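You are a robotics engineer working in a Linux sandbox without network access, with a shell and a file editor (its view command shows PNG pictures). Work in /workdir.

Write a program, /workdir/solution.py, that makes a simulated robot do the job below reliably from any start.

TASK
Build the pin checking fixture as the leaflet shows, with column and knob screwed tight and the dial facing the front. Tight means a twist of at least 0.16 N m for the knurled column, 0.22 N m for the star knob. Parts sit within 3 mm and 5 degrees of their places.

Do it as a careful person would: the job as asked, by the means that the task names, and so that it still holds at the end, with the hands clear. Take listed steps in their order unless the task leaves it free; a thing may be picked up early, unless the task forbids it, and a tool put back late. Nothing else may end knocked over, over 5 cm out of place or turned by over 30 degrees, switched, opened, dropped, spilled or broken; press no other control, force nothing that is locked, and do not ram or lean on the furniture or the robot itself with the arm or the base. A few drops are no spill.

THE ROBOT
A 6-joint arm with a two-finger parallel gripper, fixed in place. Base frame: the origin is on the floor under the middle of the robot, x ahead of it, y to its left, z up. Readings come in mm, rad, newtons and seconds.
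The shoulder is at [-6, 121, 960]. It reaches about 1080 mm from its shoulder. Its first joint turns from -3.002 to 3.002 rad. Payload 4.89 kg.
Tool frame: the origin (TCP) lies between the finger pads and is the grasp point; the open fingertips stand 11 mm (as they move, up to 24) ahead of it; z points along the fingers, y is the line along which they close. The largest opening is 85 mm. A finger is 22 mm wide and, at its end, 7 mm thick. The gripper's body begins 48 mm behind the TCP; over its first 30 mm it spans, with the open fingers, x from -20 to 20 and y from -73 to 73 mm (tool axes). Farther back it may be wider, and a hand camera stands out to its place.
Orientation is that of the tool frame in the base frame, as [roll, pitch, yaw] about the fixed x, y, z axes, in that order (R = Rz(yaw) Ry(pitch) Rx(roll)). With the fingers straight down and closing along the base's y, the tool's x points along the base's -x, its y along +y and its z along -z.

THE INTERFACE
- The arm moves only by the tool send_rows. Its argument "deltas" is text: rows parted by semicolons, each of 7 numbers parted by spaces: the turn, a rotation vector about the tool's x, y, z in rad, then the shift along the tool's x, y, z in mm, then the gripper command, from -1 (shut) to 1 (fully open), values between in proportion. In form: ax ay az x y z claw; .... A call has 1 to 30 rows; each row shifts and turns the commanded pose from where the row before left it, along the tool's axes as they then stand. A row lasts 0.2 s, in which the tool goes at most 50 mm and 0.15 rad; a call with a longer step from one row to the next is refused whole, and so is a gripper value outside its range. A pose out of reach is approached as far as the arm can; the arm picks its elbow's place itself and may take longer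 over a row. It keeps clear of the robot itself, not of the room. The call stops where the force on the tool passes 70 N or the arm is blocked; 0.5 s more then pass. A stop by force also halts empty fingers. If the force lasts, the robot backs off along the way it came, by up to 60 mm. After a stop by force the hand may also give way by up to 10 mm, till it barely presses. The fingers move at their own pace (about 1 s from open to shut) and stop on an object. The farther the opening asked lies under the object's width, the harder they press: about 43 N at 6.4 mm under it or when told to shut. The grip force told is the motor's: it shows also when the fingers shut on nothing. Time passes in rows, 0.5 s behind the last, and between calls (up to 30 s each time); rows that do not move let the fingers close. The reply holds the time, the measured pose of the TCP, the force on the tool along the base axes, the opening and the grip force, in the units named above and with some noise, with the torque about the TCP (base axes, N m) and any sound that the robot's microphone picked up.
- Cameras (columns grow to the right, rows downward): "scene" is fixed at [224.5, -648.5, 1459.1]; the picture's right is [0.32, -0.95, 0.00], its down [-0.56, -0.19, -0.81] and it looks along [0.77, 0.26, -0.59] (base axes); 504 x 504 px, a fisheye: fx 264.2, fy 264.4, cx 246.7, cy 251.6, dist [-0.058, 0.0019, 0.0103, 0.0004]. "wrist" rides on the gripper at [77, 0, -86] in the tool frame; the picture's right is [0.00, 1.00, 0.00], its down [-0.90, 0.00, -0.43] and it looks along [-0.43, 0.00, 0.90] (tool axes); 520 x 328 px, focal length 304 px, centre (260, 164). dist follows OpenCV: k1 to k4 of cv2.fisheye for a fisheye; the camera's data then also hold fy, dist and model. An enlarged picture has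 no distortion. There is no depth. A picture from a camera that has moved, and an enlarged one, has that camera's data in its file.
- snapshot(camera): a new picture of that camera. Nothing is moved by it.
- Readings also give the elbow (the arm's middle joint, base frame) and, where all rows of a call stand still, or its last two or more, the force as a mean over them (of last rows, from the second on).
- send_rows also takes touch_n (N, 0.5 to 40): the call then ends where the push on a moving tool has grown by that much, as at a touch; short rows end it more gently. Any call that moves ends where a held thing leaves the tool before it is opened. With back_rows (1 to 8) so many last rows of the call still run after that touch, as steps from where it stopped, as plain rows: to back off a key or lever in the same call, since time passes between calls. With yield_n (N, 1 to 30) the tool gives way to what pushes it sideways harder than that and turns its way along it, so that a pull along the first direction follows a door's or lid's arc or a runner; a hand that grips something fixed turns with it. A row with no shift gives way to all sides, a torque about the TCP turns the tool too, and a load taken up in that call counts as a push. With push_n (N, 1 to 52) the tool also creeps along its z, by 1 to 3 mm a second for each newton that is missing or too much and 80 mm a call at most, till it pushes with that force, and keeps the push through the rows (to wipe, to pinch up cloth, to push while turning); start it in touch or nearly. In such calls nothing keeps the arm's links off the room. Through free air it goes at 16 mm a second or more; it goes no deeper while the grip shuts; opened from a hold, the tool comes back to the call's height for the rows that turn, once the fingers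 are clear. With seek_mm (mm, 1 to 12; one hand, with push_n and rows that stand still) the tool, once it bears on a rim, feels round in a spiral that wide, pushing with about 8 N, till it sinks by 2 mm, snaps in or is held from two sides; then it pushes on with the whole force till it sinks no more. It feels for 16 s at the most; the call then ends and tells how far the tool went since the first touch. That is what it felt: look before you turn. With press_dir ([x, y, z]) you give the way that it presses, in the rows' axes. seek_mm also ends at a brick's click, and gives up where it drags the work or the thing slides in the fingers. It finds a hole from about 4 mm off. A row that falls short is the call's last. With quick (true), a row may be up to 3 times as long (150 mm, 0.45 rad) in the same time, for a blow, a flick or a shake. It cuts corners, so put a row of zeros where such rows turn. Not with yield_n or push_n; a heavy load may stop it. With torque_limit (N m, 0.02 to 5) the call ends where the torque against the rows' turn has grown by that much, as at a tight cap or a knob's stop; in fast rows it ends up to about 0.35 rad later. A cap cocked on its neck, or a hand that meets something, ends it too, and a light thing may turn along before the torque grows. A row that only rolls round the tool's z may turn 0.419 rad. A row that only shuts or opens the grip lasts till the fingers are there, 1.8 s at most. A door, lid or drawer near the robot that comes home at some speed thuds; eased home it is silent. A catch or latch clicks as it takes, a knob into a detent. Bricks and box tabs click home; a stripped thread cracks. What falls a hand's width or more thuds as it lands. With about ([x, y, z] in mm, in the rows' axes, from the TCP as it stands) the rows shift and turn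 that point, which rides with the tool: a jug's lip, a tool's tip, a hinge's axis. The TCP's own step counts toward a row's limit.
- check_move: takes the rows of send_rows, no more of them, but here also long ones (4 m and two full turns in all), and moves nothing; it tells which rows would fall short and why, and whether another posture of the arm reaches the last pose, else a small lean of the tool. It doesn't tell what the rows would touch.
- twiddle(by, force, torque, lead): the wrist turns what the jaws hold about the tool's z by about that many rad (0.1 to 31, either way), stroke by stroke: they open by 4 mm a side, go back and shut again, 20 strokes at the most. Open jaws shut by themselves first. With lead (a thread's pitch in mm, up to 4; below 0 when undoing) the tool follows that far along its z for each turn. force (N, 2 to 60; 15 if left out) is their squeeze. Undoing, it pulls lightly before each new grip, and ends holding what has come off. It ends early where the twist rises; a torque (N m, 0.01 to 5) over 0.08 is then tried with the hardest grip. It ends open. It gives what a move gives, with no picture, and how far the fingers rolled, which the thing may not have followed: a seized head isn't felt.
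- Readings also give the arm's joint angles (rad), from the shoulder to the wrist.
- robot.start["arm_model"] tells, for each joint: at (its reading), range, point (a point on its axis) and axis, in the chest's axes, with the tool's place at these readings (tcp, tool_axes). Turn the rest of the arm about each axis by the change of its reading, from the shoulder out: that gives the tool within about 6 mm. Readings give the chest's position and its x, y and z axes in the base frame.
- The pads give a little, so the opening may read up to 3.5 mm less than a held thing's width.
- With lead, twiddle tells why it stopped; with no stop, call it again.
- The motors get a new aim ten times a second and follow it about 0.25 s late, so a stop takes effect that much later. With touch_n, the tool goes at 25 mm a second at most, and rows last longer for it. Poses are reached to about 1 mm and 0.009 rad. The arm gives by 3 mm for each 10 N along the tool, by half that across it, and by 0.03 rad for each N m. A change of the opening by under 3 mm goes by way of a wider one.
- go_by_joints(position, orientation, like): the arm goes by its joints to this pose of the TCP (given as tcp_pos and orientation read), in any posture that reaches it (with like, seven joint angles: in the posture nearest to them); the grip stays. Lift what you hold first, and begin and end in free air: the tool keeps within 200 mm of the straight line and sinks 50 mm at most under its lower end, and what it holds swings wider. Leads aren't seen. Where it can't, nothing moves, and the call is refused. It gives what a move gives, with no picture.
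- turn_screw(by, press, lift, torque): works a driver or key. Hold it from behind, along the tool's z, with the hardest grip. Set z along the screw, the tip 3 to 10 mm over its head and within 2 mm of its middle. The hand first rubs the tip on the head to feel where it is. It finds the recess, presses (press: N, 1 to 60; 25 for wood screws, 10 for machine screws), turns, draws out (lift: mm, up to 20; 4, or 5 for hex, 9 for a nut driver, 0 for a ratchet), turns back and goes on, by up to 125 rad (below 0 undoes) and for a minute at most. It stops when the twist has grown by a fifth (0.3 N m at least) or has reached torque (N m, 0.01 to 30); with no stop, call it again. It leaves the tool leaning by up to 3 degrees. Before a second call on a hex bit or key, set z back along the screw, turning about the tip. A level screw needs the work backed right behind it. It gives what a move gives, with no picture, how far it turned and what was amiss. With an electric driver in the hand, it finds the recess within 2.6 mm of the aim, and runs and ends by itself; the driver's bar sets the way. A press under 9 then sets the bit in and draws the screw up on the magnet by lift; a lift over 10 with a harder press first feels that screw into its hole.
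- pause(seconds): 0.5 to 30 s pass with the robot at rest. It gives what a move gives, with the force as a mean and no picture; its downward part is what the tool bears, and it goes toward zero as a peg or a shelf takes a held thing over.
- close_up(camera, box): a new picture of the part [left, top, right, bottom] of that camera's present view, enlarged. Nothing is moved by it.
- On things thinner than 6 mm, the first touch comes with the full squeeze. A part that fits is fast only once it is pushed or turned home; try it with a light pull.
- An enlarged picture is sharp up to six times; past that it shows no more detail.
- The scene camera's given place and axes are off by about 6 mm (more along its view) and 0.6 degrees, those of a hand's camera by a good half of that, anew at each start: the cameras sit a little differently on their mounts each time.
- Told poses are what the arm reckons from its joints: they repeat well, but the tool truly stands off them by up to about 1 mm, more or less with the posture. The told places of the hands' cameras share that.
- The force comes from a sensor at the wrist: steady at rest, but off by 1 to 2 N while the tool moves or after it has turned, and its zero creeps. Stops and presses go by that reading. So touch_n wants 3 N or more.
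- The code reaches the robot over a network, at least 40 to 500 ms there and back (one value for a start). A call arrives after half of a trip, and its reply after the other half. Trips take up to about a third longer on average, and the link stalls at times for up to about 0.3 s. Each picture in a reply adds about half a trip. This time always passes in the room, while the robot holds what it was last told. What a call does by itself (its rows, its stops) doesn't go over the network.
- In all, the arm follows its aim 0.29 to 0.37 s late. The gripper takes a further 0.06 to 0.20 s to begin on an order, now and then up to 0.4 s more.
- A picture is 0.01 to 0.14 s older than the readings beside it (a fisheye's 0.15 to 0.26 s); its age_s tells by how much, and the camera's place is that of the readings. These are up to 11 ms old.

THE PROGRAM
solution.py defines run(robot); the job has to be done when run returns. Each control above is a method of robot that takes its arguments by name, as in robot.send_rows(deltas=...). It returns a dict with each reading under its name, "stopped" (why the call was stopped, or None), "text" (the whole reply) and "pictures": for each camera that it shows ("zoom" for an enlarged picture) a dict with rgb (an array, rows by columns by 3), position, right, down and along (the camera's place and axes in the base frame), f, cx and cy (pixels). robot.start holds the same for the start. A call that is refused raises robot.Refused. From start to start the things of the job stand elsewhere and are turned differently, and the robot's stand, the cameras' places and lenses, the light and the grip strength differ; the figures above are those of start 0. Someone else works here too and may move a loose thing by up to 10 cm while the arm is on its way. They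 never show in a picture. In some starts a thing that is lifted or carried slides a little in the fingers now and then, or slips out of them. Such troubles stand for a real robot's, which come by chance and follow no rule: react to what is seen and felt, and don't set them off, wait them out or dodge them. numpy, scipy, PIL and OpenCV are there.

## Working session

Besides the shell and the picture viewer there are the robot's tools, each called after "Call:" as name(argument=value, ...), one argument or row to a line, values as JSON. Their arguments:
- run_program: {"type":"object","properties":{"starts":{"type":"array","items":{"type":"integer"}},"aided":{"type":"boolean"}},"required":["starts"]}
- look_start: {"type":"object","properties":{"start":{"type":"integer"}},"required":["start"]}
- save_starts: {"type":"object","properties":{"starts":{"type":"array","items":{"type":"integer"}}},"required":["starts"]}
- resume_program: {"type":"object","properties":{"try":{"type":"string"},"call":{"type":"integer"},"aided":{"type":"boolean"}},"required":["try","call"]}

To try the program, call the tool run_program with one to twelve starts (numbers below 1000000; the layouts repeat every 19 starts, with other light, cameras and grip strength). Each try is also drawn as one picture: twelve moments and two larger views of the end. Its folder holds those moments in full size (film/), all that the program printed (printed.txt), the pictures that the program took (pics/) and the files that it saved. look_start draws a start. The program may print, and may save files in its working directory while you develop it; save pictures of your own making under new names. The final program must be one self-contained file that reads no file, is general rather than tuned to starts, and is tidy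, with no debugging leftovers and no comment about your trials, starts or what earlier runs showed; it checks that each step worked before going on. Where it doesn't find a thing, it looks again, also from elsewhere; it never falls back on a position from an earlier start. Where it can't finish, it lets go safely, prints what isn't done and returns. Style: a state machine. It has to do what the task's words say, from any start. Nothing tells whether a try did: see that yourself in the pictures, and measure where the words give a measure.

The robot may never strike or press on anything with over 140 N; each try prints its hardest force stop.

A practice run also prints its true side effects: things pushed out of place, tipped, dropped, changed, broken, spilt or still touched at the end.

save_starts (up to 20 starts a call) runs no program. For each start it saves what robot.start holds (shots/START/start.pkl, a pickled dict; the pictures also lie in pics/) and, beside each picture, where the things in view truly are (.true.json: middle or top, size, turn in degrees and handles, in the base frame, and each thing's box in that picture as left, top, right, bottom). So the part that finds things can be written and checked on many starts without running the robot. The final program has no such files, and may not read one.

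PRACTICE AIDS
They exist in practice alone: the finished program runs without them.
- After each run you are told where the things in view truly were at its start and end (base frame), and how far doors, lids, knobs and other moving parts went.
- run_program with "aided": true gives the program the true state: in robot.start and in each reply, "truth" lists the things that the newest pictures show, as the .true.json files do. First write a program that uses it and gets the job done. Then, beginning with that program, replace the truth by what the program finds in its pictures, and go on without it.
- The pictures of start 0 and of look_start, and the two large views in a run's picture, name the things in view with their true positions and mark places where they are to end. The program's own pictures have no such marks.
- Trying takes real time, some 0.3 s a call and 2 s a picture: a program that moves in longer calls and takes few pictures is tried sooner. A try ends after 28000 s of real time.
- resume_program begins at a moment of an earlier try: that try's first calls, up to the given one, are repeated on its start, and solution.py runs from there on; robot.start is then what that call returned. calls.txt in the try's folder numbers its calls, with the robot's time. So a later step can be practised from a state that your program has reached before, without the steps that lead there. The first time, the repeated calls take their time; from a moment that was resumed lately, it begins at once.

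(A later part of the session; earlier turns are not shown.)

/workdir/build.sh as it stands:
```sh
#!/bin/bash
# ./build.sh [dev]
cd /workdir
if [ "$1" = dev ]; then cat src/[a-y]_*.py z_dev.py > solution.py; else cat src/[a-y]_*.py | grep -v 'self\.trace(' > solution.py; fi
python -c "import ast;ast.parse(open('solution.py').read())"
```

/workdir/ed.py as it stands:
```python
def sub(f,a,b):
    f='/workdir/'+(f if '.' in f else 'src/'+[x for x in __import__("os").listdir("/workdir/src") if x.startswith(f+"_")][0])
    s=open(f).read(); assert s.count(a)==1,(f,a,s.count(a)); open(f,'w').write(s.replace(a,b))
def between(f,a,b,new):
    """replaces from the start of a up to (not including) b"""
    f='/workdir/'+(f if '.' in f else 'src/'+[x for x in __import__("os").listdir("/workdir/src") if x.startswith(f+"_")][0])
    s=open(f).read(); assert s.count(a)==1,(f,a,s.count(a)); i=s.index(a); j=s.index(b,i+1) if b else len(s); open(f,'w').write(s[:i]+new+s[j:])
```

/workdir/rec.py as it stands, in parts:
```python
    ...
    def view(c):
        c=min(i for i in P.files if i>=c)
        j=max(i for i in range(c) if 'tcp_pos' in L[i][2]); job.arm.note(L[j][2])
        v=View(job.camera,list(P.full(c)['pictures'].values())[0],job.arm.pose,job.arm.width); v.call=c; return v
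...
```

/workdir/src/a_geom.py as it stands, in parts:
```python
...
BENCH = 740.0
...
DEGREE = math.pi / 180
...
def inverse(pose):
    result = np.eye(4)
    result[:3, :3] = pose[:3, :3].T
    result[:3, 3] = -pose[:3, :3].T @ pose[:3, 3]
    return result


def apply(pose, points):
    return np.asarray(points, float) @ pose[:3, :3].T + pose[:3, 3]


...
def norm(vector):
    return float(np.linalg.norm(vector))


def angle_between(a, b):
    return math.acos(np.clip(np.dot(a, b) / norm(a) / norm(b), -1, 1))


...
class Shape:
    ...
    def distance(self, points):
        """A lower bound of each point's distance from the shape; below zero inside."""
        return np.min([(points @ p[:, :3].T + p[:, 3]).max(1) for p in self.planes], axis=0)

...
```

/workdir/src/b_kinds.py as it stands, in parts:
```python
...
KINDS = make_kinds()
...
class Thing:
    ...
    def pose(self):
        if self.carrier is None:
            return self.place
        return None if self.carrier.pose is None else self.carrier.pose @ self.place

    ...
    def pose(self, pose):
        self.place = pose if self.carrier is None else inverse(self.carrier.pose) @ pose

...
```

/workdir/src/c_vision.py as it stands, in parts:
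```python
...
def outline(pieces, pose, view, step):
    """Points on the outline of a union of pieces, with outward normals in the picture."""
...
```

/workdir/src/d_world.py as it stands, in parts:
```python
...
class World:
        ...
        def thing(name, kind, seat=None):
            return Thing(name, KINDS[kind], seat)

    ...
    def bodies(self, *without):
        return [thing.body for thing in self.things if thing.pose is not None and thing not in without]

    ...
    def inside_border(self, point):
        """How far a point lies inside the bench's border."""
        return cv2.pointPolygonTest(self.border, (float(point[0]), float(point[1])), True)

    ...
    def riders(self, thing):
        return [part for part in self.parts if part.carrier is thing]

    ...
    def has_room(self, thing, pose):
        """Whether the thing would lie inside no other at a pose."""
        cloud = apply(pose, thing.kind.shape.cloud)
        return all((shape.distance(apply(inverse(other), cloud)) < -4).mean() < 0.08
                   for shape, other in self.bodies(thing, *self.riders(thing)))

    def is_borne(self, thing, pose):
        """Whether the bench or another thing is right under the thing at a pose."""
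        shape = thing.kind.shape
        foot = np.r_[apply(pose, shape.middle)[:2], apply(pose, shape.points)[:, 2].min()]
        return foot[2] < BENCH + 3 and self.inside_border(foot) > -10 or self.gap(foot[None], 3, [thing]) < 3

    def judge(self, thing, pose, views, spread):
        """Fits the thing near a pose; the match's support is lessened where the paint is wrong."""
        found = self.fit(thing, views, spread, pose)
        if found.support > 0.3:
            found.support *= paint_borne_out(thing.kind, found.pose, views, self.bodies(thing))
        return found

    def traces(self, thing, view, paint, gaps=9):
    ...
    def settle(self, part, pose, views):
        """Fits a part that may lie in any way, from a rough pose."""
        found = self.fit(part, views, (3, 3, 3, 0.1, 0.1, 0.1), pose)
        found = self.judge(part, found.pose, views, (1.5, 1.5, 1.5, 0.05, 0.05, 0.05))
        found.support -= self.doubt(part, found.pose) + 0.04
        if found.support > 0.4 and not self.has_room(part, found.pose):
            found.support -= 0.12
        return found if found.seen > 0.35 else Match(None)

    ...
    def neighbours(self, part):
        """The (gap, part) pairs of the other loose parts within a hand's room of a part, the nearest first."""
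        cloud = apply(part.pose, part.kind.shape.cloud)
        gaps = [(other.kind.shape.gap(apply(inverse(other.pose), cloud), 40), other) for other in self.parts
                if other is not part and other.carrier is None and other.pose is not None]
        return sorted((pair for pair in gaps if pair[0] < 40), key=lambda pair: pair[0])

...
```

```bash
cd /workdir; cat src/g_job.py
```

```text
# ---------------------------------------------------------------- the job

STATIONS = [(450, -10, -10), (450, 420, -10), (570, 420, 5), (720, 420, 14), (720, -10, 14), (570, -10, 5)]
TILES = [[0, 0, 325, 205], [195, 0, 520, 205]]
LOOKOUTS = [(x, y, BENCH) for x, side in ((400, 1), (650, -1), (900, 1)) for y in (-220, 150, 520)[::side]]
PROBES = [np.array([x, y, 0]) for x in range(-2, 3) for y in range(-2, 3) if abs(x * y) < 4]
PITCH = 1.25
LOBE = 60 * DEGREE
PATIENCE = 16    # how often a state may be entered for the same part


class Job:
    """The state machine. Each state is a method that returns the next one, or raises Trouble."""

    def __init__(self, robot):
        self.robot = robot
        self.arm = Arm(robot)
        self.camera = Camera(robot.start['pictures']['wrist'], self.arm.pose)
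        self.world = World()
        self.planner = Planner(self.world, self.camera)
        self.part = self.plan = None
        self.calibrated = False
        self.shaken = False     # whether something has fallen since the fixture was last inspected
        self.amiss = set()      # parts that sit badly in the fixture and can't be gripped there
        self.visits = collections.Counter()

    def run(self):
        state = self.survey
        while state:
            self.visits[state.__name__, self.part] += 1
            if self.visits[state.__name__, self.part] > PATIENCE:
                state = self.finish
            try:
                state = state()
            except (Trouble, self.robot.Refused) as trouble:
                print(f'{self.part.name if self.part else "bench"}, {state.__name__}: {trouble}')
                state = None if state == self.finish else self.recover

    # ---- moving and looking

    def travel(self, goal):
        stopped = self.arm.follow(self.planner.route(self.arm.pose, goal, self.arm.opening, self.load))
        if stopped or self.arm.miss(goal) > 12:
            raise Trouble(f'the arm did not get there ({stopped or "it fell short"})')

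    def picture(self, box=None):
        if box is None:
            picture = self.robot.snapshot(camera='wrist')['pictures']['wrist']
        else:
            picture = self.robot.close_up(camera='wrist', box=box)['pictures']['zoom']
        return View(self.camera, picture, self.arm.pose, self.arm.width)

    def close_up(self, *things):
        points = np.vstack([apply(thing.pose, thing.kind.shape.points) for thing in things])
        return self.picture(self.camera.box_round(points, self.arm.pose))

    def face(self, thing, distance, azimuth, point=None):
        point = thing.middle if point is None else point
        self.travel(self.planner.vantage(thing, point, distance, azimuth, self.arm.opening, self.load))

    def sight_base(self, views, spread, weight=1.0):
        base = self.world.base
        found = self.world.fit(base, views, spread)
        self.trace('base', found)
        if found.support < 0.5:
            base.lose()
            raise Trouble('the base is not where it was')
        base.pose = blend(base.pose, found.pose, weight)

    def check_fit(self, *parts):
        """Measures from two sides how parts sit in the fixture. One that sits amiss counts as loose again."""
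        world, wide, close = self.world, [], []
        azimuth = heading(self.arm.pose @ DOWN)
        for offset in (0, math.copysign(QUARTER, Posture(self.arm.pose).roll)):
            self.face(parts[-1], 200, azimuth + offset)
            wide.append(self.close_up(*parts, world.base))
            close.append(self.close_up(*parts))
        self.sight_base(wide, level(1.5, 1, 1))
        for part in parts:
            found = world.measure(part, wide + close)
            beside, above, degrees = world.misfit(part, found.pose)
            self.trace('verify', found, part, 'misfit %.1f mm %.1f up %.1f deg' % (beside, above, degrees))
            if found.support < 0.45 and found.seen > 0.25:
                print(f'{part.name}: it is not seen in its place')
                part.lose()
            elif world.sits_well(part, found.pose):
                part.put(found.pose, world.base)
            else:
                print(f'{part.name}: it sits {math.hypot(beside, above):.1f} mm and {degrees:.1f} degrees off its place')
                part.put(found.pose)

    # ---- the part in the hand

    @property
    def load(self):
        return self.part if self.part and self.part.carrier is self.arm else None

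    @property
    def holding(self):
        return self.arm.width > self.plan.width - 5

    @property
    def pads(self):
        """The frame between the pads, in the tool's."""
        return shift(z=finger_reach(self.plan.width) - 8)

    def fit_load(self, view, along, across, degrees):
        """Fits the held part, letting it lie somewhat farther along the fingers, across them, or turned."""
        spread = (across, 0.7, along, 0.008, degrees * DEGREE, 0.01)
        return match(*self.part.body, [view], self.world.bodies(self.part), spread, self.arm.pose @ self.pads)

    def check_hold(self):
        if not self.holding:
            raise Trouble('it has slipped out of the fingers')

    def sight_load(self):
        """Follows the held part up if it has slid in the fingers; returns whether it is seen there."""
        self.check_hold()
        view = self.close_up(self.part)
        still = self.fit_load(view, 0.3, 0.7, 0.5)
        self.trace('load', still)
        slid = best_of(*(self.fit_load(view, along, 0.3, degrees) for along, degrees in ((5, 3), (14, 15), (4, 30))))
        self.trace('load', slid)
        if slid.support > max(still.support + 0.1, 0.45):
            self.part.pose = slid.pose
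        return max(still.support, slid.support) > 0.45

    def target(self):
        """The pose of the tool at which the held part is at its goal."""
        goal = self.plan.goal
        if self.plan.fitting:
            goal = shift(*self.world.play(self.part)) @ self.world.base.pose @ goal
        return goal @ inverse(self.part.place)

    def height_to_go(self):
        return self.arm.height - self.target()[2, 3]

    def hover(self, height):
        """Brings the lower end of the held part to a height straight above its goal."""
        target, points = self.target(), apply(self.part.place, self.part.kind.shape.points)
        heights = apply(target, points)[:, 2]
        tip = points[heights < heights.min() + 0.5].mean(0)
        for _ in range(2):
            self.arm.glide(shift(z=height) @ target, 4, tip)
        self.trace('hover', target)

    def insert(self, enough):
        """Lowers the held part to within `enough` of its seat; where it catches, it is tried a little to each side.
        If it gets no lower than a slide in the fingers explains, but is hemmed in, it has arrived too."""
        arm, kind = self.arm, self.part.kind
        self.hover(min(kind.entry + 3, self.height_to_go() + 1))
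        lowest, spots, tries = math.inf, [], 0
        for force in [5] * 22 + [8] * 10:
            touched = arm.move_by((0, 0, kind.drop / 2 - self.height_to_go() - 6), 0.8, touch_n=force)
            self.trace('touch', self.target())
            self.check_hold()
            if not (touched or kind.drop):
                raise Trouble('it meets nothing where its seat should be')
            height, tries = self.height_to_go(), tries + 1
            if height < lowest - 1.5 or not spots:
                lowest, spots, tries = height, self.spots_to_try(height < kind.entry - 4), 0
            if height < enough or tries in (3, 7) and height < enough + 8 and self.is_hemmed_in():
                return
            spot = spots.pop(0)
            arm.move_by((0, 0, max(spot[2] - arm.height, 1)), 3)
            arm.move_by((spot - arm.pose[:3, 3]) * [1, 1, 0], 3)
        raise Trouble('it does not go in')

    def is_hemmed_in(self):
        """Whether the held part meets something to both sides along the fingers' closing line."""
        arm, start = self.arm, self.arm.pose
        arm.move_by(UP, 3)
        met = all(arm.glide(shift(z=1) @ start @ shift(y=side), 0.8, touch_n=5) for side in (4, -4))
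        arm.glide(start, 1)
        self.trace('hemmed in', met)
        return met

    def spots_to_try(self, engaged):
        """Places for the TCP just above and beside where it is: first toward the seat, the way it is pushed,
        and along the pads, where the hold is least well known."""
        arm = self.arm
        lead = np.array(arm.reply['wrist_force']) / 6 if engaged else self.target()[:3, 3] - arm.pose[:3, 3]
        lead = np.clip(lead, -1, 1) * [1, 1, 0]
        probes = [probe for probe in PROBES if 0 < norm(probe) < (1.5 if engaged else 3)]
        probes.sort(key=lambda probe: norm(probe - lead) + 0.5 * abs((probe - lead) @ arm.pose[:3, 1]))
        return [arm.pose[:3, 3] + probe + 2 * UP for probe in probes]

    def let_go(self):
        arm, part = self.arm, self.part
        part.put(part.pose)
        arm.set_opening(max(self.plan.width + 7, arm.width), 2)
        clear = backed_off(arm.pose, part.kind.shape, part.pose)
        arm.glide(arm.pose @ shift(z=-12), 4)
        arm.glide(clear, 15)
        arm.set_opening(OPEN)

    # ---- states

    def survey(self):
        """Looks over the whole bench."""
        self.arm.set_opening(OPEN)
        views, aside = [], 35 * ((self.visits['survey', None] - 1) % 3)
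        for x, y, tilt in STATIONS:
            self.travel(shift(x + aside / 2, y - aside, BENCH + 370) @ turn(y=-tilt * DEGREE) @ DOWN)
            views += [self.picture(tile) for tile in TILES]
        self.camera.learn_tint(views)
        self.world.map_bench(views)
        self.world.overview = views
        return self.calibrate

    def calibrate(self):
        """Learns from views of the base how the camera sits; then finds all else in the survey's pictures."""
        world, base = self.world, self.world.base
        world.find_roughly(base)
        if base.pose is None:
            raise Trouble('the base is not seen')
        world.find_leaflet()
        views = []
        for height, rolls in ((215, (-2.1, 0, 2.1)), (135, (2.1, 0, -2.1))):
            for roll in rolls:
                over = shift(*base.middle[:2], BENCH + height) @ DOWN
                self.travel(self.planner.within_reach(np.r_[Posture(over).polar[:5], roll]))
                views.append(self.close_up(base))
        fit = calibrate(self.camera, base, views)
        self.trace('calibration', fit)
        if fit < 0.7:
            self.camera.correction = np.eye(4)
            raise Trouble('the views of the base do not agree')
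        self.calibrated = True
        world.map_bench(views)
        world.find_all()
        return self.choose

    def choose(self):
        """Takes up the leaflet's next part."""
        world = self.world
        left = [part for part in world.parts if part.carrier is not world.base]
        self.part = left[0] if left else self.part
        if world.base.pose is None or self.part.pose is None:
            return self.hunt
        if self.shaken or not left:
            return self.inspect
        return self.prepare if self.part.examined or world.engaged(self.part) else self.locate

    def hunt(self):
        """Looks for the base or the part, whichever is missing: from three sides round where it was,
        then all over the bench."""
        world, best = self.world, Match(None)
        thing = world.base if world.base.pose is None else self.part.carrier or self.part
        turned = self.visits['hunt', self.part] - 1
        turned = 0.4 * (turned % 4) * (-1) ** turned
        looks = [(point, [turned]) for point in LOOKOUTS]
        if thing.last_seen is not None:
            looks.insert(0, ((*thing.last_seen[:2], BENCH + 20), [turned - 1.6, turned, turned + 1.6]))
        for point, angles in looks:
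            views = []
            for angle in angles:
                self.face(None, 330, bearing_of(point) + angle, point)
                views.append(self.picture())
            world.refresh(views, thing)
            if thing.pose is None and thing is self.part and world.base.pose is not None:
                best = best_of(best, world.discover(thing, views, np.array(point), 230))
                self.trace('lead', round(best.support, 2), best.pose is not None and best.pose[:3, 3])
            if thing.pose is not None or best.support > 0.7:
                break
        if thing.pose is None and best.support > 0.45:
            thing.pose = best.pose
        if thing.pose is None:
            if thing is self.part.carrier and thing is not world.base:
                self.part.carrier = self.part.place = None
            raise Trouble(f'the {thing.name} is not found')
        return self.examine if thing is self.part and world.base.pose is not None else self.choose

    def examine(self):
        """Finds out from three sides, close up, how the part lies."""
        world, part, views = self.world, self.part, []
        point, reach = part.middle, part.kind.shape.radius + 22
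        for angle in (-2.1, 0, 2.1):
            self.face(part, 175 + reach, bearing_of(point) + angle)
            views.append(self.picture(self.camera.box_round(point + box(reach, reach, -reach, reach), self.arm.pose)))
        found = world.discover(part, views, point, reach)
        self.trace('examine', round(found.support, 2), found.pose)
        if found.support < (0.64 if part.kind.paint == 'steel' else 0.56):
            part.dismiss()
            raise Trouble('it is not where it was seen')
        part.put(found.pose, world.base if world.sits_well(part, found.pose) and not part.kind.torque else None)
        part.examined = True
        return self.choose

    def locate(self):
        """Sees where the part is now, and what is round it."""
        part = self.part
        self.face(part, 330, bearing_of(part.middle))
        self.world.refresh([self.picture()], part.carrier or part)
        return self.prepare if part.pose is not None and self.world.base.pose is not None else self.choose

    def prepare(self):
        """Plans to fit the part; or first to move it to a better place, or to move a part that is in its way."""
        world, part, planner = self.world, self.part, self.planner
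        near = world.neighbours(part)
        in_the_way = [other for gap, other in near if gap < 3 and other.middle[2] > part.middle[2] + 5
                      and apply(other.pose, other.kind.shape.points)[:, 2].min() > BENCH + 5]
        self.plan = None if in_the_way else planner.plan_fitting(part) or planner.plan_moving(part)
        for other in in_the_way or [other for _, other in near]:
            if not self.plan:
                self.part, self.plan = other, planner.plan_moving(other)
        if self.plan:
            return self.aim
        self.part = part
        if not part.examined:
            return self.examine
        if world.engaged(part):
            part.put(part.pose, world.base)
            self.amiss.add(part)
        else:
            part.dismiss()
        raise Trouble('there is no way to grip it')

    def aim(self):
        """Measures the part closely from two sides, ending over it."""
        part, shape = self.part, self.part.kind.shape
        over = backed_off(part.pose @ self.plan.hold, shape, part.pose)
        self.face(part, 190 + shape.radius, heading(over @ DOWN) + math.copysign(QUARTER, Posture(over).roll))
        views = [self.close_up(part)]
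        self.travel(over)
        views.append(self.close_up(part))
        found = self.world.fit(part, views, level(4, 10, 1.5))
        self.trace('aim', found)
        clear = all(match(shape, found.pose, [view], self.world.bodies(part), level(1.2, 0, 1.2)).support > 0.45
                    for view in views)
        if not part.examined and not (clear and found.support > 0.7):
            return self.examine
        if not clear:
            part.dismiss()
            raise Trouble('it is not where it was seen')
        as_planned = norm(turn_vector(inverse(part.pose) @ found.pose)) < 15 * DEGREE
        part.pose = found.pose
        return self.grip if as_planned else self.prepare

    def grip(self):
        arm, part, plan = self.arm, self.part, self.plan
        tool = part.pose @ plan.hold
        arm.set_opening(plan.opening, 2)
        arm.glide(backed_off(tool, part.kind.shape, part.pose) @ shift(z=25))
        stopped = arm.glide(tool, 3, touch_n=7)
        if arm.miss(tool) > 4:
            raise Trouble(f'the hand met something on the way in ({stopped})')
        arm.set_opening(0, 2)
        self.trace('grip', tool)
        if not plan.width - 5 < arm.width < plan.width + 2.5:
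            raise Trouble(f'the fingers shut to {arm.width:.0f} mm, not to {plan.width:.0f} mm')
        offset = inverse(arm.pose @ self.pads) @ tool @ self.pads
        squared = shift(offset[0, 3], 0, offset[2, 3]) @ turn(y=turn_vector(offset)[1])
        part.put(arm.pose @ self.pads @ squared @ inverse(plan.hold @ self.pads), arm)
        found = self.fit_load(self.close_up(part), 0.3, 3, 0.5)
        self.trace('load', found)
        if found.support < 0.45:
            raise Trouble('it is not seen as it should lie in the fingers')
        seen = shift(x=(inverse(arm.pose) @ found.pose - part.place)[0, 3]) @ part.place
        part.place = blend(part.place, seen, 0.5)
        return self.lift

    def lift(self):
        """Lifts the part clear; or, if it is in its place already and only sits amiss, goes on to set it right."""
        arm, part, plan = self.arm, self.part, self.plan
        engaged = self.world.engaged(part)
        if engaged and plan.fitting:
            return self.screw if part.kind.torque else self.seat
        arm.move_by((0, 0, 26 + engaged * part.kind.entry), 4)
        self.check_hold()
        return self.carry if plan.fitting else self.set_down

    def carry(self):
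        """Brings the part over its seat, checking on the way where the base is and how the part is held."""
        entry = self.part.kind.entry
        lowest = apply(self.world.base.pose @ self.plan.goal, self.part.kind.shape.points)[:, 2].min()
        high = shift(z=max(entry + 30, BENCH + 135 - lowest)) @ self.target()
        self.travel(self.planner.within_reach(Posture(high).polar))
        self.sight_base([self.picture()], level(4, 2, 0.3), 0.2)
        self.arm.glide(shift(z=entry + 16) @ self.target(), 10)
        if not self.sight_load():
            raise Trouble('it is not seen as it should lie in the fingers')
        self.sight_base([self.picture()], level(1.2, 0.6, 0.3), 0.5)
        return self.screw if self.part.kind.torque else self.seat

    def seat(self):
        """Sets the part into its seat; once more if it has only given way in the fingers."""
        self.insert(3)
        if self.height_to_go() < 3 and self.sight_load() and self.height_to_go() > 3.5:
            return self.seat
        return self.release

    def screw(self):
        """Sets the part on its thread and runs it down till the twist begins to rise."""
        arm, part = self.arm, self.part
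        if self.load and self.height_to_go() > part.kind.entry - 3:
            self.insert(part.kind.entry - 3)
        part.put(self.world.base.pose @ self.plan.goal)
        for _ in range(4):
            stopped = arm.note(self.robot.twiddle(by=31, lead=PITCH, force=20, torque=0.07))['stopped']
            self.trace('twiddle', self.world.base.pose @ self.plan.goal @ self.plan.hold)
            if stopped:
                break
        arm.opening = arm.width
        return self.tighten

    def tighten(self):
        """Turns the part on in small steps, reading the twist at rest after each. The column gets more than
        the knob, so that it stands when the knob is tightened."""
        arm, (asked, aim) = self.arm, self.part.kind.torque
        arm.glide(arm.pose @ turn(z=-round(Posture(arm.pose).roll / LOBE) * LOBE))
        slack, twists, twist = arm.twist, [0.0, 0.0], 0.0
        arm.set_opening(0, 2)
        while twist < aim and len(twists) < 32:
            arm.follow([arm.pose @ turn(z=3 * LEAST_TURN * row) for row in (1, 2)], 2)
            twists.append(arm.twist - slack)
            twist = max(twist, np.mean(twists[-3:]))
            self.trace('twist', round(twists[-1], 2))
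        return self.release if twist > asked + 0.04 else self.screw

    def release(self):
        world, part = self.world, self.part
        self.let_go()
        part.put(shift(*world.play(part) - part.kind.drop * UP) @ world.base.pose @ self.plan.goal, world.base)
        return self.verify

    def set_down(self):
        arm = self.arm
        self.travel(shift(z=60) @ self.target())
        self.sight_load()
        arm.glide(shift(z=8) @ self.target(), 4, touch_n=7)
        arm.move_by((0, 0, -self.height_to_go() - 12), 0.8, touch_n=4)
        self.trace('set down', self.target())
        self.part.put(self.plan.goal if self.holding else self.part.pose)
        self.let_go()
        return self.choose

    def verify(self):
        """Checks that the part sits in its seat; after the knob, also that the arm hasn't turned with it."""
        self.check_fit(*[self.world.named['gauge arm']] * (self.part.kind is KINDS['knob']), self.part)
        return self.choose

    def inspect(self):
        """Checks from three sides that the fitted parts, as far as they show, have stayed where they were."""
        world, views = self.world, []
        for angle in (-1.9, 0, 1.9):
            self.face(None, 260, bearing_of(world.base.middle) + angle, world.base.middle + 45 * UP)
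            views.append(self.close_up(world.base, *world.riders(world.base)))
        self.sight_base(views, level(3, 2, 1))
        for part in world.riders(world.base):
            unmoved = match(*part.body, views, world.bodies(part), (0.7, 0.7, 0.7, 0.01, 0.01, 0.01))
            self.trace('inspect', unmoved, part)
            if unmoved.support < 0.6 and unmoved.seen > 0.35 and part not in self.amiss:
                self.check_fit(part)
        self.shaken = False
        return self.finish if len(world.riders(world.base)) == len(world.parts) else self.choose

    def recover(self):
        """Gets the hand free and empty, so that the step can be begun anew."""
        arm, part = self.arm, self.part
        if self.load and not self.holding:
            part.lose()
            self.shaken = True
        if self.load:
            arm.move_by((0, 0, max(BENCH + 190 - arm.height, 0)), 4, touch_n=20)
            self.plan = self.planner.plan_putting_away(part, self.plan.width) or self.plan
            return self.finish if self.plan.fitting else self.set_down
        arm.set_opening(max(arm.opening, arm.width + 7), 2)
        if arm.height < BENCH + 190:
            arm.glide(arm.pose @ shift(z=-60), 5, touch_n=20)
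        arm.set_opening(OPEN)
        return self.choose if self.calibrated else self.survey

    def finish(self):
        """Leaves the hand empty and clear, and tells what is left undone."""
        arm, world = self.arm, self.world
        left = [part.name for part in world.parts if part.carrier is not world.base or part in self.amiss]
        print('Not done: ' + ', '.join(left) if left else 'The fixture is built.')
        if self.load and self.holding:
            for spot in world.free_spots(self.part)[:1]:
                self.travel(shift(*(spot - arm.pose[:3, 3]) * [1, 1, 0]) @ arm.pose)
            arm.move_by((0, 0, BENCH - arm.height), 2, touch_n=5)
            self.let_go()
        self.travel(self.planner.within_reach(Posture(shift(z=max(BENCH + 300 - arm.height, 0)) @ arm.pose).polar))
        return None


def run(robot):
    Job(robot).run()
```

```bash
cd /workdir; cat z_dev.py ed.py rec.py t_hunt.py t_sheen.py; cat ev.py; ls
```

```text
# ---------------------------------------------------------------- development only
import pickle, time, traceback
np.set_printoptions(precision=2, suppress=True, linewidth=200)


class Recorder:
    def __init__(self, robot):
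        self._robot, self.start, self.Refused = robot, robot.start, robot.Refused
        self.log = [('start', {}, self._lean(robot.start))]

    def _lean(self, reply):
        return {k: ({n: {a: b for a, b in p.items() if a != 'rgb'} for n, p in v.items()} if k == 'pictures' else v)
                for k, v in reply.items()}

    def __getattr__(self, name):
        def call(**kw):
            try:
                reply = getattr(self._robot, name)(**kw)
            except self.Refused as e:
                self.log.append((name, kw, {'refused': str(e)}))
                raise
            self.log.append((name, kw, self._lean(reply)))
            return reply
        return call


NAMES = {'base': 'fixture base', 'block': 'parts block', 'cradle': 'pin cradle', 'left vee block': 'vee block', 'right vee block': 'vee block'}


def brief(pose):
    return np.r_[pose[:3, 3], turn_vector(pose) / DEGREE]


def truth_pose(thing, t):
    rest = thing.kind.rests[0]
    pts = apply(rest, thing.kind.shape.points)
    yaw = t['yaw'] * DEGREE
    return shift(*t['centre']) @ turn(z=yaw) @ shift(*-(pts.min(0) + pts.max(0)) / 2) @ rest


PATIENCE = 10
STATES = 'survey calibrate choose hunt examine locate prepare aim grip lift carry seat screw tighten release set_down verify inspect recover finish'.split()


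def dump_state(job):
    w = job.world
    names = {id(t): t.name for t in w.things}
    return dict(things={t.name: (names.get(id(t.carrier)), t.place, (t.last_seen, getattr(t, 'last_rest', None)), list(t.false_leads)) for t in w.things},
                maps=(np.packbits(w.bare), np.packbits(w.on_bench), np.packbits(w.clutter), w.border), shaken=job.shaken,
                camera=(job.camera.correction, job.camera.bench_tint, job.camera.mount, job.camera.plain.focal, job.camera.plain.centre, job.camera.plain.size))


def load_state(job, state):
    w = job.world
    named = {t.name: t for t in w.things}
    for name, (carrier, place, last_seen, leads) in state['things'].items():
        t = named[name]
        t.carrier, t.place, (t.last_seen, t.last_rest), t.false_leads = named.get(carrier), place, last_seen, leads
    w.bare, w.on_bench, w.clutter = (np.unpackbits(m)[:w.bare.size].reshape(w.bare.shape).astype(bool) for m in state['maps'][:3])
    w.border, job.shaken, job.calibrated = state['maps'][3], state['shaken'], True
    c = job.camera
    c.correction, c.bench_tint, c.mount, c.plain.focal, c.plain.centre, c.plain.size = state['camera']


RESUME = None
DROPS = 0
EXPERIMENT = None


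class DevJob(Job):
    def __init__(self, robot):
        if RESUME:
            robot.start = dict(robot.pause(seconds=0.5), pictures=robot.snapshot(camera='wrist')['pictures'])
        super().__init__(robot)
        self.states = {}
        if RESUME:
            load_state(self, RESUME)
            self.survey = (lambda: EXPERIMENT(self)) if EXPERIMENT else (lambda: self.choose)
        for name in STATES:
            self.wrap(name, getattr(self, name))
        self.dice = np.random.default_rng(int(robot.start['pictures']['wrist']['rgb'].sum()))
        self.to_drop = [self.world.parts[k] for k in self.dice.permutation(12)[:DROPS]] if isinstance(DROPS, int) else [self.world.named[n] for n in DROPS]

    def travel(self, goal):
        if self.load in self.to_drop and self.plan.fitting:
            self.to_drop.remove(self.load)
            route = self.planner.route(self.arm.pose, goal, self.arm.opening, self.load)
            k = self.dice.integers(0, len(route) - 1)
            if k:
                self.arm.follow(route[:k], 0)
            self.arm.opening = min(OPEN, self.arm.width + 12)
            self.arm.follow(route[k:k + 3], 1)
            self.arm.set_opening(0, 2)
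            print('INJECTED DROP', self.load.name, 'row', k, 'of', len(route), self.arm.pose[:3, 3].round(), 'base', self.world.base.middle.round())
            raise Trouble('dropped')
        super().travel(goal)

    def wrap(self, name, state):
        def wrapped():
            return self.enter(state)
        wrapped.__name__ = name
        setattr(self, name, wrapped)

    def enter(self, state):
        print('>>', state.__name__, self.part.name if self.part else '', 'call', len(self.robot.log) - 1, 't=%.0f' % self.arm.reply['time'])
        if state.__name__ == 'choose':
            self.states[len(self.robot.log) - 1] = dump_state(self)
        if state.__name__ == 'release':
            self.at_release = self.arm.pose, self.part.place if self.load else None
        result = state()
        if state.__name__ == 'verify' and self.at_release[1] is not None and self.part.pose is not None:
            tool, place = self.at_release
            true = inverse(tool) @ self.part.pose
            print('   IN-HAND error (tool frame)', true[:3, 3] - place[:3, 3], 'tilt %.1f' % (angle_between(true[:3, 2], place[:3, 2]) / DEGREE))
        if state.__name__ == 'calibrate':
            self.use_truth()
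        if state.__name__ == 'prepare':
            p = self.plan
            print('   plan', self.part.name, 'FIT' if p.fitting else 'MOVE', 'w', p.width, 'open', p.opening, 'lean pick %.0f' % (lean_of(self.part.pose @ p.hold) / DEGREE),
                  'tips', apply(p.hold, [0, 0, finger_reach(p.width)]).round(1), 'goal', brief(p.goal).round(0))
        return result

    def use_truth(self):
        truth = {(t['name'], tuple(t['centre'])): t for _, _, r in self.robot.log for t in r.get('truth') or []}
        truth = list(truth.values())
        for thing in self.world.things if truth else ():
            if thing.carrier:
                continue
            if thing is self.world.leaflet:
                print('   leaflet', None if thing.pose is None else brief(thing.pose)[[0, 1, 5]], [t['centre'] for t in truth if t['name'] == 'leaflet'][:1])
                continue
            c = [t for t in truth if t['name'] == NAMES.get(thing.name, thing.name)]
            if not c:
                print('   no truth for', thing.name)
                continue
            t = min(c, key=lambda t: norm(thing.middle - t['centre'])) if thing.pose is not None else c[0]
            truth.remove(t)
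            if thing.pose is None or norm(thing.middle - t['centre']) > 6:
                print('   WRONG', thing.name, None if thing.pose is None else thing.middle, t['centre'])

    def trace(self, what, *more):
        arm, out = self.arm, []
        for m in more:
            if isinstance(m, Match):
                part = next((t for t in more if isinstance(t, Thing)), self.part)
                old = self.world.base.pose if what == 'base' else part.pose
                frame = arm.pose if what == 'load' else self.world.base.pose if what in ('verify', 'inspect') else np.eye(4)
                d = np.r_[frame[:3, :3].T @ (m.pose[:3, 3] - old[:3, 3]), frame[:3, :3].T @ turn_vector(m.pose @ inverse(old)) / DEGREE]
                out.append('s=%.2f seen=%.2f ' % (m.support, m.seen) + (str(brief(m.pose)[[0, 1, 2, 5]]) if what == 'base' else str(d)))
            elif what == 'examine' and isinstance(m, np.ndarray):
                mid = apply(m, self.part.kind.shape.middle)
                out.append('%s tilt %.0f' % (mid.round(), math.degrees(math.acos(np.clip(m[2, 2], -1, 1)))))
                T = [t for _, _, r in self.robot.log for t in r.get('truth') or [] if t['name'] == NAMES.get(self.part.name, self.part.name)][-2:]
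                if T:
                    t = min(T, key=lambda t: norm(mid - t['centre']))
                    out.append('TRUE d=%.1f tilt %d' % (norm(mid - t['centre']), t['tilt']))
            elif isinstance(m, np.ndarray) and m.ndim == 2:
                out.append('off %s F %s w %.1f %s' % (np.r_[arm.pose[:3, 3] - m[:3, 3], turn_vector(arm.pose @ inverse(m)) / DEGREE],
                                                   np.array(arm.reply.get('mean force', arm.reply['wrist_force'])), arm.width, (arm.reply['stopped'] or '').split('; the comm')[0].replace('the force on the tool changed by as much as was asked', 'touch')))
                extra = [l for l in arm.reply['text'].split('\n') if ':' not in l or l.split(':')[0] not in arm.reply]
                out.append(' '.join(extra)[:300] if what == 'twiddle' else '')
            else:
                out.append(m.name if isinstance(m, Thing) else str(m))
        if what == 'calibration':
            out.append(str(brief(self.camera.correction)))
        print('  ', what, *out)


def run(robot):
    import sys
    robot = Recorder(robot)
    job = DevJob(robot)
    out, sys.stdout = sys.stdout, open('trace.txt', 'w')
    try:
        job.run()
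    except Exception:
        print(traceback.format_exc())
    finally:
        pickle.dump(robot.log, open('log.pkl', 'wb'))
        pickle.dump(job.states, open('states.pkl', 'wb'))
        sys.stdout.close()
        sys.stdout = out
def sub(f,a,b):
    f='/workdir/'+(f if '.' in f else 'src/'+[x for x in __import__("os").listdir("/workdir/src") if x.startswith(f+"_")][0])
    s=open(f).read(); assert s.count(a)==1,(f,a,s.count(a)); open(f,'w').write(s.replace(a,b))
def between(f,a,b,new):
    """replaces from the start of a up to (not including) b"""
    f='/workdir/'+(f if '.' in f else 'src/'+[x for x in __import__("os").listdir("/workdir/src") if x.startswith(f+"_")][0])
    s=open(f).read(); assert s.count(a)==1,(f,a,s.count(a)); i=s.index(a); j=s.index(b,i+1) if b else len(s); open(f,'w').write(s[:i]+new+s[j:])
"""job,view = at(RUN, call): the world as of the last 'choose' before the call, and view(call)."""
from replay import *
def at(run,call):
    d='/workdir/runs/'+run; P=Player(d); L=P.all; states=pickle.load(open(d+'/states.pkl','rb'))
    job=DevJob(P); load_state(job,states[max(k for k in states if k<=call)])
    def view(c):
        c=min(i for i in P.files if i>=c)
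        j=max(i for i in range(c) if 'tcp_pos' in L[i][2]); job.arm.note(L[j][2])
        v=View(job.camera,list(P.full(c)['pictures'].values())[0],job.arm.pose,job.arm.width); v.call=c; return v
    def views(c,n): return [view(i) for i in sorted(P.files) if i>c][:n] if False else [view(i) for i in [i for i in sorted(P.files) if i>c][:n]]
    def truth(name,c,near=None):
        name=NAMES.get(name,name)
        for i in range(c,-1,-1):
            T=[t for t in L[i][2].get('truth') or [] if t['name']==name]
            if near is not None: T=[t for t in T if min([norm(np.array(t['centre'])-m) for m in near]+[99])>8]
            if T: return T[0]
    first=max([i for i,l in enumerate(L[:60]) if l[0]=='close_up' and l[1]['box']==TILES[0]][::6])
    job.world.overview=views(first-1,12)
    return job,views,truth
def tilt(pose): return math.degrees(math.acos(np.clip(pose[2,2],-1,1)))
"""python t_hunt.py [filter]: all recorded first hunts and examinations, against the truth"""
from rec import *
import re
from multiprocessing import Pool
def cases():
    for d in sorted(glob.glob('runs/0[23]*')):
        if d<'runs/027' or not os.path.exists(d+'/trace.txt'): continue
        run=os.path.basename(d); last=None; n=0
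        for l in open(d+'/trace.txt'):
            m=re.match(r'>> (hunt|examine) (.*) call (\d+)',l)
            if l.startswith(('>> lift','>> verify')): n=0
            if m and all(a in run+m.group(2) for a in sys.argv[1:]):
                n+=1
                if n<=2: yield run,m.group(1),m.group(2),int(m.group(3))
def one(case):
    run,what,name,c=case
    job,views,truth=at(run,c); w=job.world; th=w.named[name]; V=views(c,3); th.false_leads=[]
    t=truth(name,V[-1].call,w.lookalikes(th)); 
    if t is None: return None
    true=np.array(t['centre'],float); centre=V[1].at_height(V[1].centre,BENCH+20 if what=='hunt' else true[2])
    if norm(centre-true)>(200 if what=='hunt' else 15): return None
    th.carrier=th.place=None; t0=time.time()
    f=w.discover(th,V,centre,230 if what=='hunt' else th.kind.shape.radius+22)
    if f.pose is None: return '%s %s %s %d NONE'%case
    th.pose=f.pose; d=norm(th.middle-true); dt=abs(tilt(f.pose)-t['tilt']); dt=min(dt,abs(180-tilt(f.pose)-t['tilt'])) if th.kind.reversible else dt
    if 'dial' in name: dt=0
    return '%s %s %s %d '%case+'%.0fs s=%.2f d=%.1f tilt %.0f/%d'%(time.time()-t0,f.support,d,tilt(f.pose),t['tilt'])+(' BAD' if d>(12 if what=='hunt' else 2.5) or what!='hunt' and dt>5 else '')
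if __name__=='__main__':
    with Pool(2) as p:
        R=[r for r in p.imap(one,list(cases())) if r]
    low=[r for r in R if 'BAD' in r or 'NONE' in r or float(re.search(r's=(\S+)',r).group(1))<float(os.environ.get('LOW',.78))]
    print('\n'.join(low)); print(len(R),'cases')
from rec import *
import re
from multiprocessing import Pool
def sheen(v,pose,others):
    P=np.array([[x,y,13.8] for x in np.linspace(-11.5,11.5,9) for y in (-34,-28,-22,-16,-10,-4,2,24,29,34)]); W=apply(pose,P); px=v.project(W)
    ok=v.shows(px)&~v.hides(W,others)
    if ok.sum()<40: return np.nan
    b=v.read(cv2.GaussianBlur(v.tints[...,2],(0,0),1),px[ok]); A=np.c_[P[ok,:2],np.ones(ok.sum()),P[ok,1]**2]
    r=b-A@np.linalg.lstsq(A,b,rcond=None)[0]
    return r.std()
def one(d):
    run=os.path.basename(d); out=[]
    for l in open(d+'/trace.txt'):
        m=re.match(r'>> (aim|examine) (gauge arm) call (\d+)',l)
        if not m: continue
        c=int(m.group(3)); job,views,truth=at(run,c); w=job.world; th=w.named[m.group(2)]; V=views(c,2+(m.group(1)=='examine'))
        t=truth(th.name,V[-1].call)
        if t is None or 5<t['tilt']<175: continue
        f=w.fit(th,V,level(3,5,1),truth_pose(th,t))
        out.append('%s%s[%s]'%(m.group(1)[0],'F' if t['tilt']>90 else '',' '.join('%.0f'%(1000*sheen(v,f.pose,w.bodies(th))) for v in V)))
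    return run[2:]+' '+' '.join(out)
with Pool(2) as p: print('\n'.join(p.map(one,sorted(glob.glob('runs/02[789]*')))))
"""python ev.py RUN..: last true poses (aided logs) against the seats"""
import pickle,sys,math,numpy as np
SE={'end stop':(-32.5,-38,776),'reference pin':(0,-38,785.3),'knurled column':(0,20,807.5),'guide rod':(0,52,790.5),'height sleeve':(0,20,804),'gauge arm':(0,6.8,821),'thick washer':(0,20,832.5),'star knob':(0,20,849.7),'brass bush':(0,-38,826.5),'dial gauge':(0,-38,848.5)}
for run in sys.argv[1:]:
    L=pickle.load(open(f'/workdir/runs/{run}/log.pkl','rb')); last={}; vees=[]
    for l in L:
        T=l[2].get('truth') or []
        for t in T: last[t['name']]=t
        v=[t for t in T if t['name']=='vee block']
        if len(v)==2: vees=v
    b=last['fixture base']; a=math.radians(b['yaw']); R=np.array([[math.cos(a),math.sin(a)],[-math.sin(a),math.cos(a)]]); out=[]
    for t in vees+[last[n] for n in SE if n in last]:
        p=np.r_[R@(np.array(t['centre'][:2])-b['centre'][:2]),t['centre'][2]]
        s=SE.get(t['name']) or (math.copysign(17,p[0]),-38,771); d=np.linalg.norm(p-s)
        tilt=min(t['tilt'],180-t['tilt']) if t['name'].split()[-1] in('rod','sleeve','washer','arm') else abs(t['tilt']-90) if 'pin' in t['name'] else t['tilt']
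        dy=(t['yaw']-b['yaw']+180)%360-180
        yaw=abs(dy) if t['name'] in('gauge arm','dial gauge') else min(abs(dy),180-abs(dy)) if 'vee' in t['name'] else 0
        if d>1.8 or max(tilt,yaw)>=2: out.append('%s d%.1f t%d y%d%s'%(t['name'].split()[-1],d,tilt,yaw,' BAD' if d>3 or math.hypot(tilt,yaw)>5 else ''))
    print(run,'FAIL' if any('BAD' in o for o in out) else 'ok  ','; '.join(out)[:150],'|',open(f'/workdir/runs/{run}/trace.txt').read().strip().split('\n')[-1][:60])
build.sh
colours.py
dbg1.py
dbg10.py
dbg11.py
dbg12.py
dbg13.py
dbg14.py
dbg15.py
dbg16.py
dbg17.py
dbg18.py
dbg2.py
dbg3.py
dbg4.py
dbg5.py
dbg6.py
dbg7.py
dbg8.py
dbg9.py
dev.py
dev_fit.py
drops.py
ed.py
ev.py
exp1.py
exp2.py
grip_ov.py
mark.py
measure.py
mkstate.py
mont.py
motion_dev.py
ortho.py
pics
pv.py
rec.py
replay.py
resume.py
runs
shots
show_truth.py
solution.py
src
src_026
src_027
src_028
st.py
start0
t_dial.py
t_disc.py
t_find.py
t_hunt.py
t_leaf.py
t_one.py
t_pin.py
t_plan.py
t_rest.py
t_sheen.py
t_survey.py
t_vee.py
tr.sh
tri.py
tru.py
ts.sh
z_dev.py
```

```bash
cd /workdir; cp -r src src_029; cat > /tmp/e1.py <<'EOF'
from ed import sub, between
sub('g',"if found.support < (0.64 if part.kind.paint == 'steel' else 0.56):","if found.support < 0.56:")
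sub('g',"PATIENCE = 16 ","PATIENCE = 24 ")
sub('z_dev.py',"PATIENCE = 10\n","PATIENCE = 20\n")
between('d',"    def is_borne(self, thing, pose):","    def judge(self",'''    def is_borne(self, thing, pose):
        """Whether the thing could rest at a pose: with its weight over where it touches the bench or other things."""
        shape = thing.kind.shape
        cloud, weight = apply(pose, shape.cloud), apply(pose, shape.pivot)
        touching = (cloud[:, 2] < BENCH + 2) & (self.inside_border(weight) > -10)
        for other, place in self.bodies(thing, self.leaflet, *self.riders(thing)):
            if norm(apply(place, other.middle) - weight) < other.radius + 2 * shape.radius:
                touching |= other.distance(apply(inverse(place), cloud)) < 2.5
        if not touching.any() or cloud[:, 2].min() < BENCH - 2:
            return False
        return cv2.pointPolygonTest(cv2.convexHull(cloud[touching, :2].astype(np.float32)), weight[:2].tolist(), True) > -3

''')
sub('d',"""        if found.support > 0.4 and not self.has_room(part, found.pose):
""","""        if found.support > 0.4 and not (self.has_room(part, found.pose) and self.is_borne(part, found.pose)):
""")
sub('c',"""            continue
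        points, normals = outline(kind.painted""","""            continue
        if kind is KINDS['dial'] and angle_between(pose[:3, 3] - view.eye, pose[:3, 1]) > 55 * DEGREE:
            continue
        points, normals = outline(kind.painted""")
sub('g',"""        near = world.neighbours(part)
        in_the_way""","""        near = world.neighbours(part)
        for gap, other in near:
            if gap < 3 and not other.examined:
                self.part = other
                return self.examine
        in_the_way""")
EOF
python /tmp/e1.py && ./build.sh dev && export OMP_NUM_THREADS=1 && time python t_hunt.py 2>&1 | tail -70
```

```text
Still running in the background as job /tmp/bash_jobs.1000/3777a83b3231 (pid 8631).
```

```bash
cat /tmp/bash_jobs.1000/3777a83b3231/rc /tmp/bash_jobs.1000/3777a83b3231/stdout /tmp/bash_jobs.1000/3777a83b3231/stderr; ps aux | grep t_hunt | head -3
```

```text
0
027_start11 hunt reference pin 439 8s s=0.74 d=6.9 tilt 16/90
027_start12 hunt brass bush 432 3s s=0.60 d=1.0 tilt 91/90
027_start13 hunt reference pin 159 20s s=0.71 d=3.4 tilt 90/90
027_start13 hunt reference pin 214 12s s=0.77 d=53.4 tilt 90/90 BAD
028_start38 hunt reference pin 153 17s s=0.67 d=4.9 tilt 90/90
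028_start38 examine reference pin 159 18s s=0.75 d=0.4 tilt 90/90
028_start38 hunt guide rod 261 7s s=0.73 d=0.8 tilt 0/0
028_start40 examine brass bush 516 5s s=0.74 d=0.5 tilt 0/0
028_start41 hunt brass bush 542 6s s=0.70 d=0.8 tilt 0/0
028_start42 hunt reference pin 204 16s s=0.85 d=18.5 tilt 90/87 BAD
028_start49 hunt gauge arm 352 15s s=0.77 d=1.2 tilt 15/15
029_start57 hunt reference pin 141 4s s=0.92 d=18.8 tilt 90/90 BAD
029_start57 examine reference pin 147 21s s=0.76 d=1.1 tilt 90/90
029_start57 hunt dial gauge 556 33s s=0.69 d=7.1 tilt 75/68
029_start58 hunt reference pin 145 17s s=0.80 d=340.8 tilt 90/90 BAD
029_start58 hunt guide rod 324 3s s=0.84 d=15.3 tilt 0/0 BAD
029_start59 hunt reference pin 151 18s s=0.75 d=2.5 tilt 86/90
029_start59 examine reference pin 157 19s s=0.74 d=1.1 tilt 90/90
029_start59 hunt guide rod 293 8s s=0.71 d=5.5 tilt 90/90
029_start60 hunt reference pin 214 25s s=0.73 d=1.0 tilt 90/90
029_start60 examine reference pin 220 17s s=0.75 d=1.2 tilt 90/90
029_start60 examine guide rod 361 7s s=0.60 d=6.6 tilt 65/115 BAD
029_start62 examine right vee block 74 12s s=0.63 d=0.4 tilt 0/0
029_start62 hunt reference pin 158 23s s=0.71 d=5.4 tilt 90/90
029_start62 hunt guide rod 297 6s s=0.70 d=362.6 tilt 90/0 BAD
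029_start66 hunt knurled column 266 5s s=0.53 d=252.2 tilt 90/90 BAD
029_start66 hunt guide rod 357 6s s=0.42 d=177.3 tilt 3/90 BAD
029_start66 examine guide rod 421 6s s=0.67 d=7.5 tilt 90/90 BAD
029_start71 hunt reference pin 196 13s s=0.81 d=18.4 tilt 90/90 BAD
029_start71 examine reference pin 202 16s s=0.76 d=2.3 tilt 90/90
029_start72 hunt reference pin 155 16s s=0.63 d=3.3 tilt 88/90
029_start72 examine reference pin 161 12s s=0.63 d=0.8 tilt 89/90
029_start73 hunt reference pin 196 12s s=0.74 d=1.2 tilt 90/90
029_start74 hunt reference pin 144 23s s=0.74 d=5.2 tilt 90/90
029_start75 hunt reference pin 139 18s s=0.58 d=6.9 tilt 90/90
029_start75 examine reference pin 145 24s s=0.76 d=1.0 tilt 90/90
029_start75 hunt reference pin 175 17s s=0.76 d=20.2 tilt 90/90 BAD
220 cases

real	11m19.999s
user	22m17.211s
sys	0m6.758s
agent     8775  0.0  0.0   4320  2652 ?        S    17:09   0:00 grep t_hunt
```

```bash
cd /workdir; grep -h "^   verify" runs/02[789]*/trace.txt | awk '{print}' | grep -E "s=0\.[0-6]" | cut -c1-170 | head -40; grep -n -A4 -E ">> (verify reference|inspect)" runs/029_start57/trace.txt | cut -c1-160 | head -60
```

```text
   verify s=0.69 seen=0.76 [-0.08 -0.27 -0.46 -0.27  0.28  0.01] guide rod misfit 0.1 mm 0.5 up 0.4 deg
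   verify s=0.56 seen=0.98 [-1.85  0.33  0.53  0.01  0.22  0.07] reference pin misfit 1.5 mm 6.5 up 0.2 deg
   verify s=0.61 seen=0.96 [-2.45 -0.06 -3.29  0.02 -0.44  2.39] reference pin misfit 2.0 mm 2.7 up 2.4 deg
   verify s=0.62 seen=0.42 [ 0.08  0.26 -1.87  0.09  0.04  3.66] right vee block misfit 0.8 mm 1.3 up 3.2 deg
   verify s=0.56 seen=0.46 [ 0.51 -0.69 -0.49  0.01 -0.35 -1.63] reference pin misfit 1.7 mm 2.2 up 1.1 deg
   verify s=0.27 seen=1.00 [ 1.54 -3.67 -4.1  -0.62 -0.4   0.45] dial gauge misfit 4.5 mm 4.1 up 0.9 deg
   verify s=0.51 seen=1.00 [ 0.4  -0.98  1.03 -0.07 -0.28  2.15] reference pin misfit 1.8 mm 1.4 up 2.9 deg
   verify s=0.64 seen=0.80 [ 0.31  2.4  -3.03 -0.15  1.87 -0.02] reference pin misfit 1.9 mm 1.7 up 3.7 deg
99:>> inspect reference pin call 154 t=281
100-   base s=0.91 seen=0.93 [707.1  178.1  739.5  -87.95]
101-   inspect s=0.99 seen=0.59 [-0.23  0.01 -0.59 -0.01 -0.   -0.02] left vee block
102-   inspect s=0.99 seen=0.58 [ 0.01  0.   -0.33  0.    0.03 -0.06] right vee block
103-   inspect s=1.00 seen=0.91 [-0.02 -0.06 -0.25  0.   -0.    0.  ] end stop
--
124:>> verify reference pin call 184 t=368
125-   base s=0.87 seen=1.00 [707.2  178.03 739.89 -87.95]
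126-   verify s=0.74 seen=1.00 [ 0.45 -0.35  0.35  0.05  0.65  0.78] reference pin misfit 0.9 mm 0.3 up 1.0 deg
127-   IN-HAND error (tool frame) [ 0.9  -0.14  2.97] tilt 0.9
128->> choose reference pin call 190 t=373
--
147:>> inspect knurled column call 220 t=432
148-   base s=0.89 seen=1.00 [707.19 177.89 739.77 -87.96]
149-   inspect s=0.96 seen=0.47 [-0.12 -0.02 -0.38  0.   -0.01 -0.08] left vee block
150-   inspect s=1.00 seen=0.46 [-0.01  0.03 -0.12  0.01  0.03 -0.06] right vee block
151-   inspect s=0.98 seen=0.91 [-0.01 -0.1  -0.15  0.02 -0.04  0.  ] end stop
--
202:>> inspect guide rod call 295 t=679
203-   base s=0.89 seen=1.00 [707.36 178.16 740.12 -87.96]
204-   inspect s=0.97 seen=0.46 [-0.12 -0.01 -0.4  -0.01 -0.01 -0.13] left vee block
205-   inspect s=0.99 seen=0.46 [-0.05  0.12 -0.15 -0.02  0.02 -0.11] right vee block
206-   inspect s=0.98 seen=0.91 [ 0.03 -0.06 -0.13 -0.   -0.04  0.  ] end stop
--
277:>> inspect gauge arm call 394 t=876
278-   base s=0.85 seen=1.00 [707.21 178.01 739.94 -88.  ]
279-   inspect s=0.95 seen=0.47 [-0.08 -0.03 -0.4  -0.01 -0.02 -0.08] left vee block
280-   inspect s=1.00 seen=0.47 [ 0.05  0.13 -0.19 -0.02  0.   -0.1 ] right vee block
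281-   inspect s=0.97 seen=0.91 [ 0.   -0.03 -0.23  0.06 -0.   -0.  ] end stop
--
414:>> inspect dial gauge call 568 t=1383
415-   base s=0.85 seen=1.00 [707.18 178.2  739.77 -87.97]
416-   inspect s=0.99 seen=0.44 [-0.16  0.05 -0.24 -0.01 -0.02 -0.06] left vee block
417-   inspect s=1.00 seen=0.44 [ 0.17  0.32 -0.16 -0.01  0.06  0.03] right vee block
418-   inspect s=0.98 seen=0.92 [-0.   -0.11 -0.16  0.05 -0.01  0.  ] end stop
--
455:>> inspect dial gauge call 614 t=1497
456-   base s=0.81 seen=1.00 [707.18 177.99 739.73 -87.94]
457-   inspect s=1.00 seen=0.45 [-0.19  0.1  -0.02 -0.01 -0.02 -0.06] left vee block
458-   inspect s=0.98 seen=0.45 [ 0.06  0.17 -0.18 -0.02  0.03 -0.02] right vee block
459-   inspect s=0.97 seen=0.91 [ 0.07 -0.09 -0.06  0.09 -0.08 -0.  ] end stop
```

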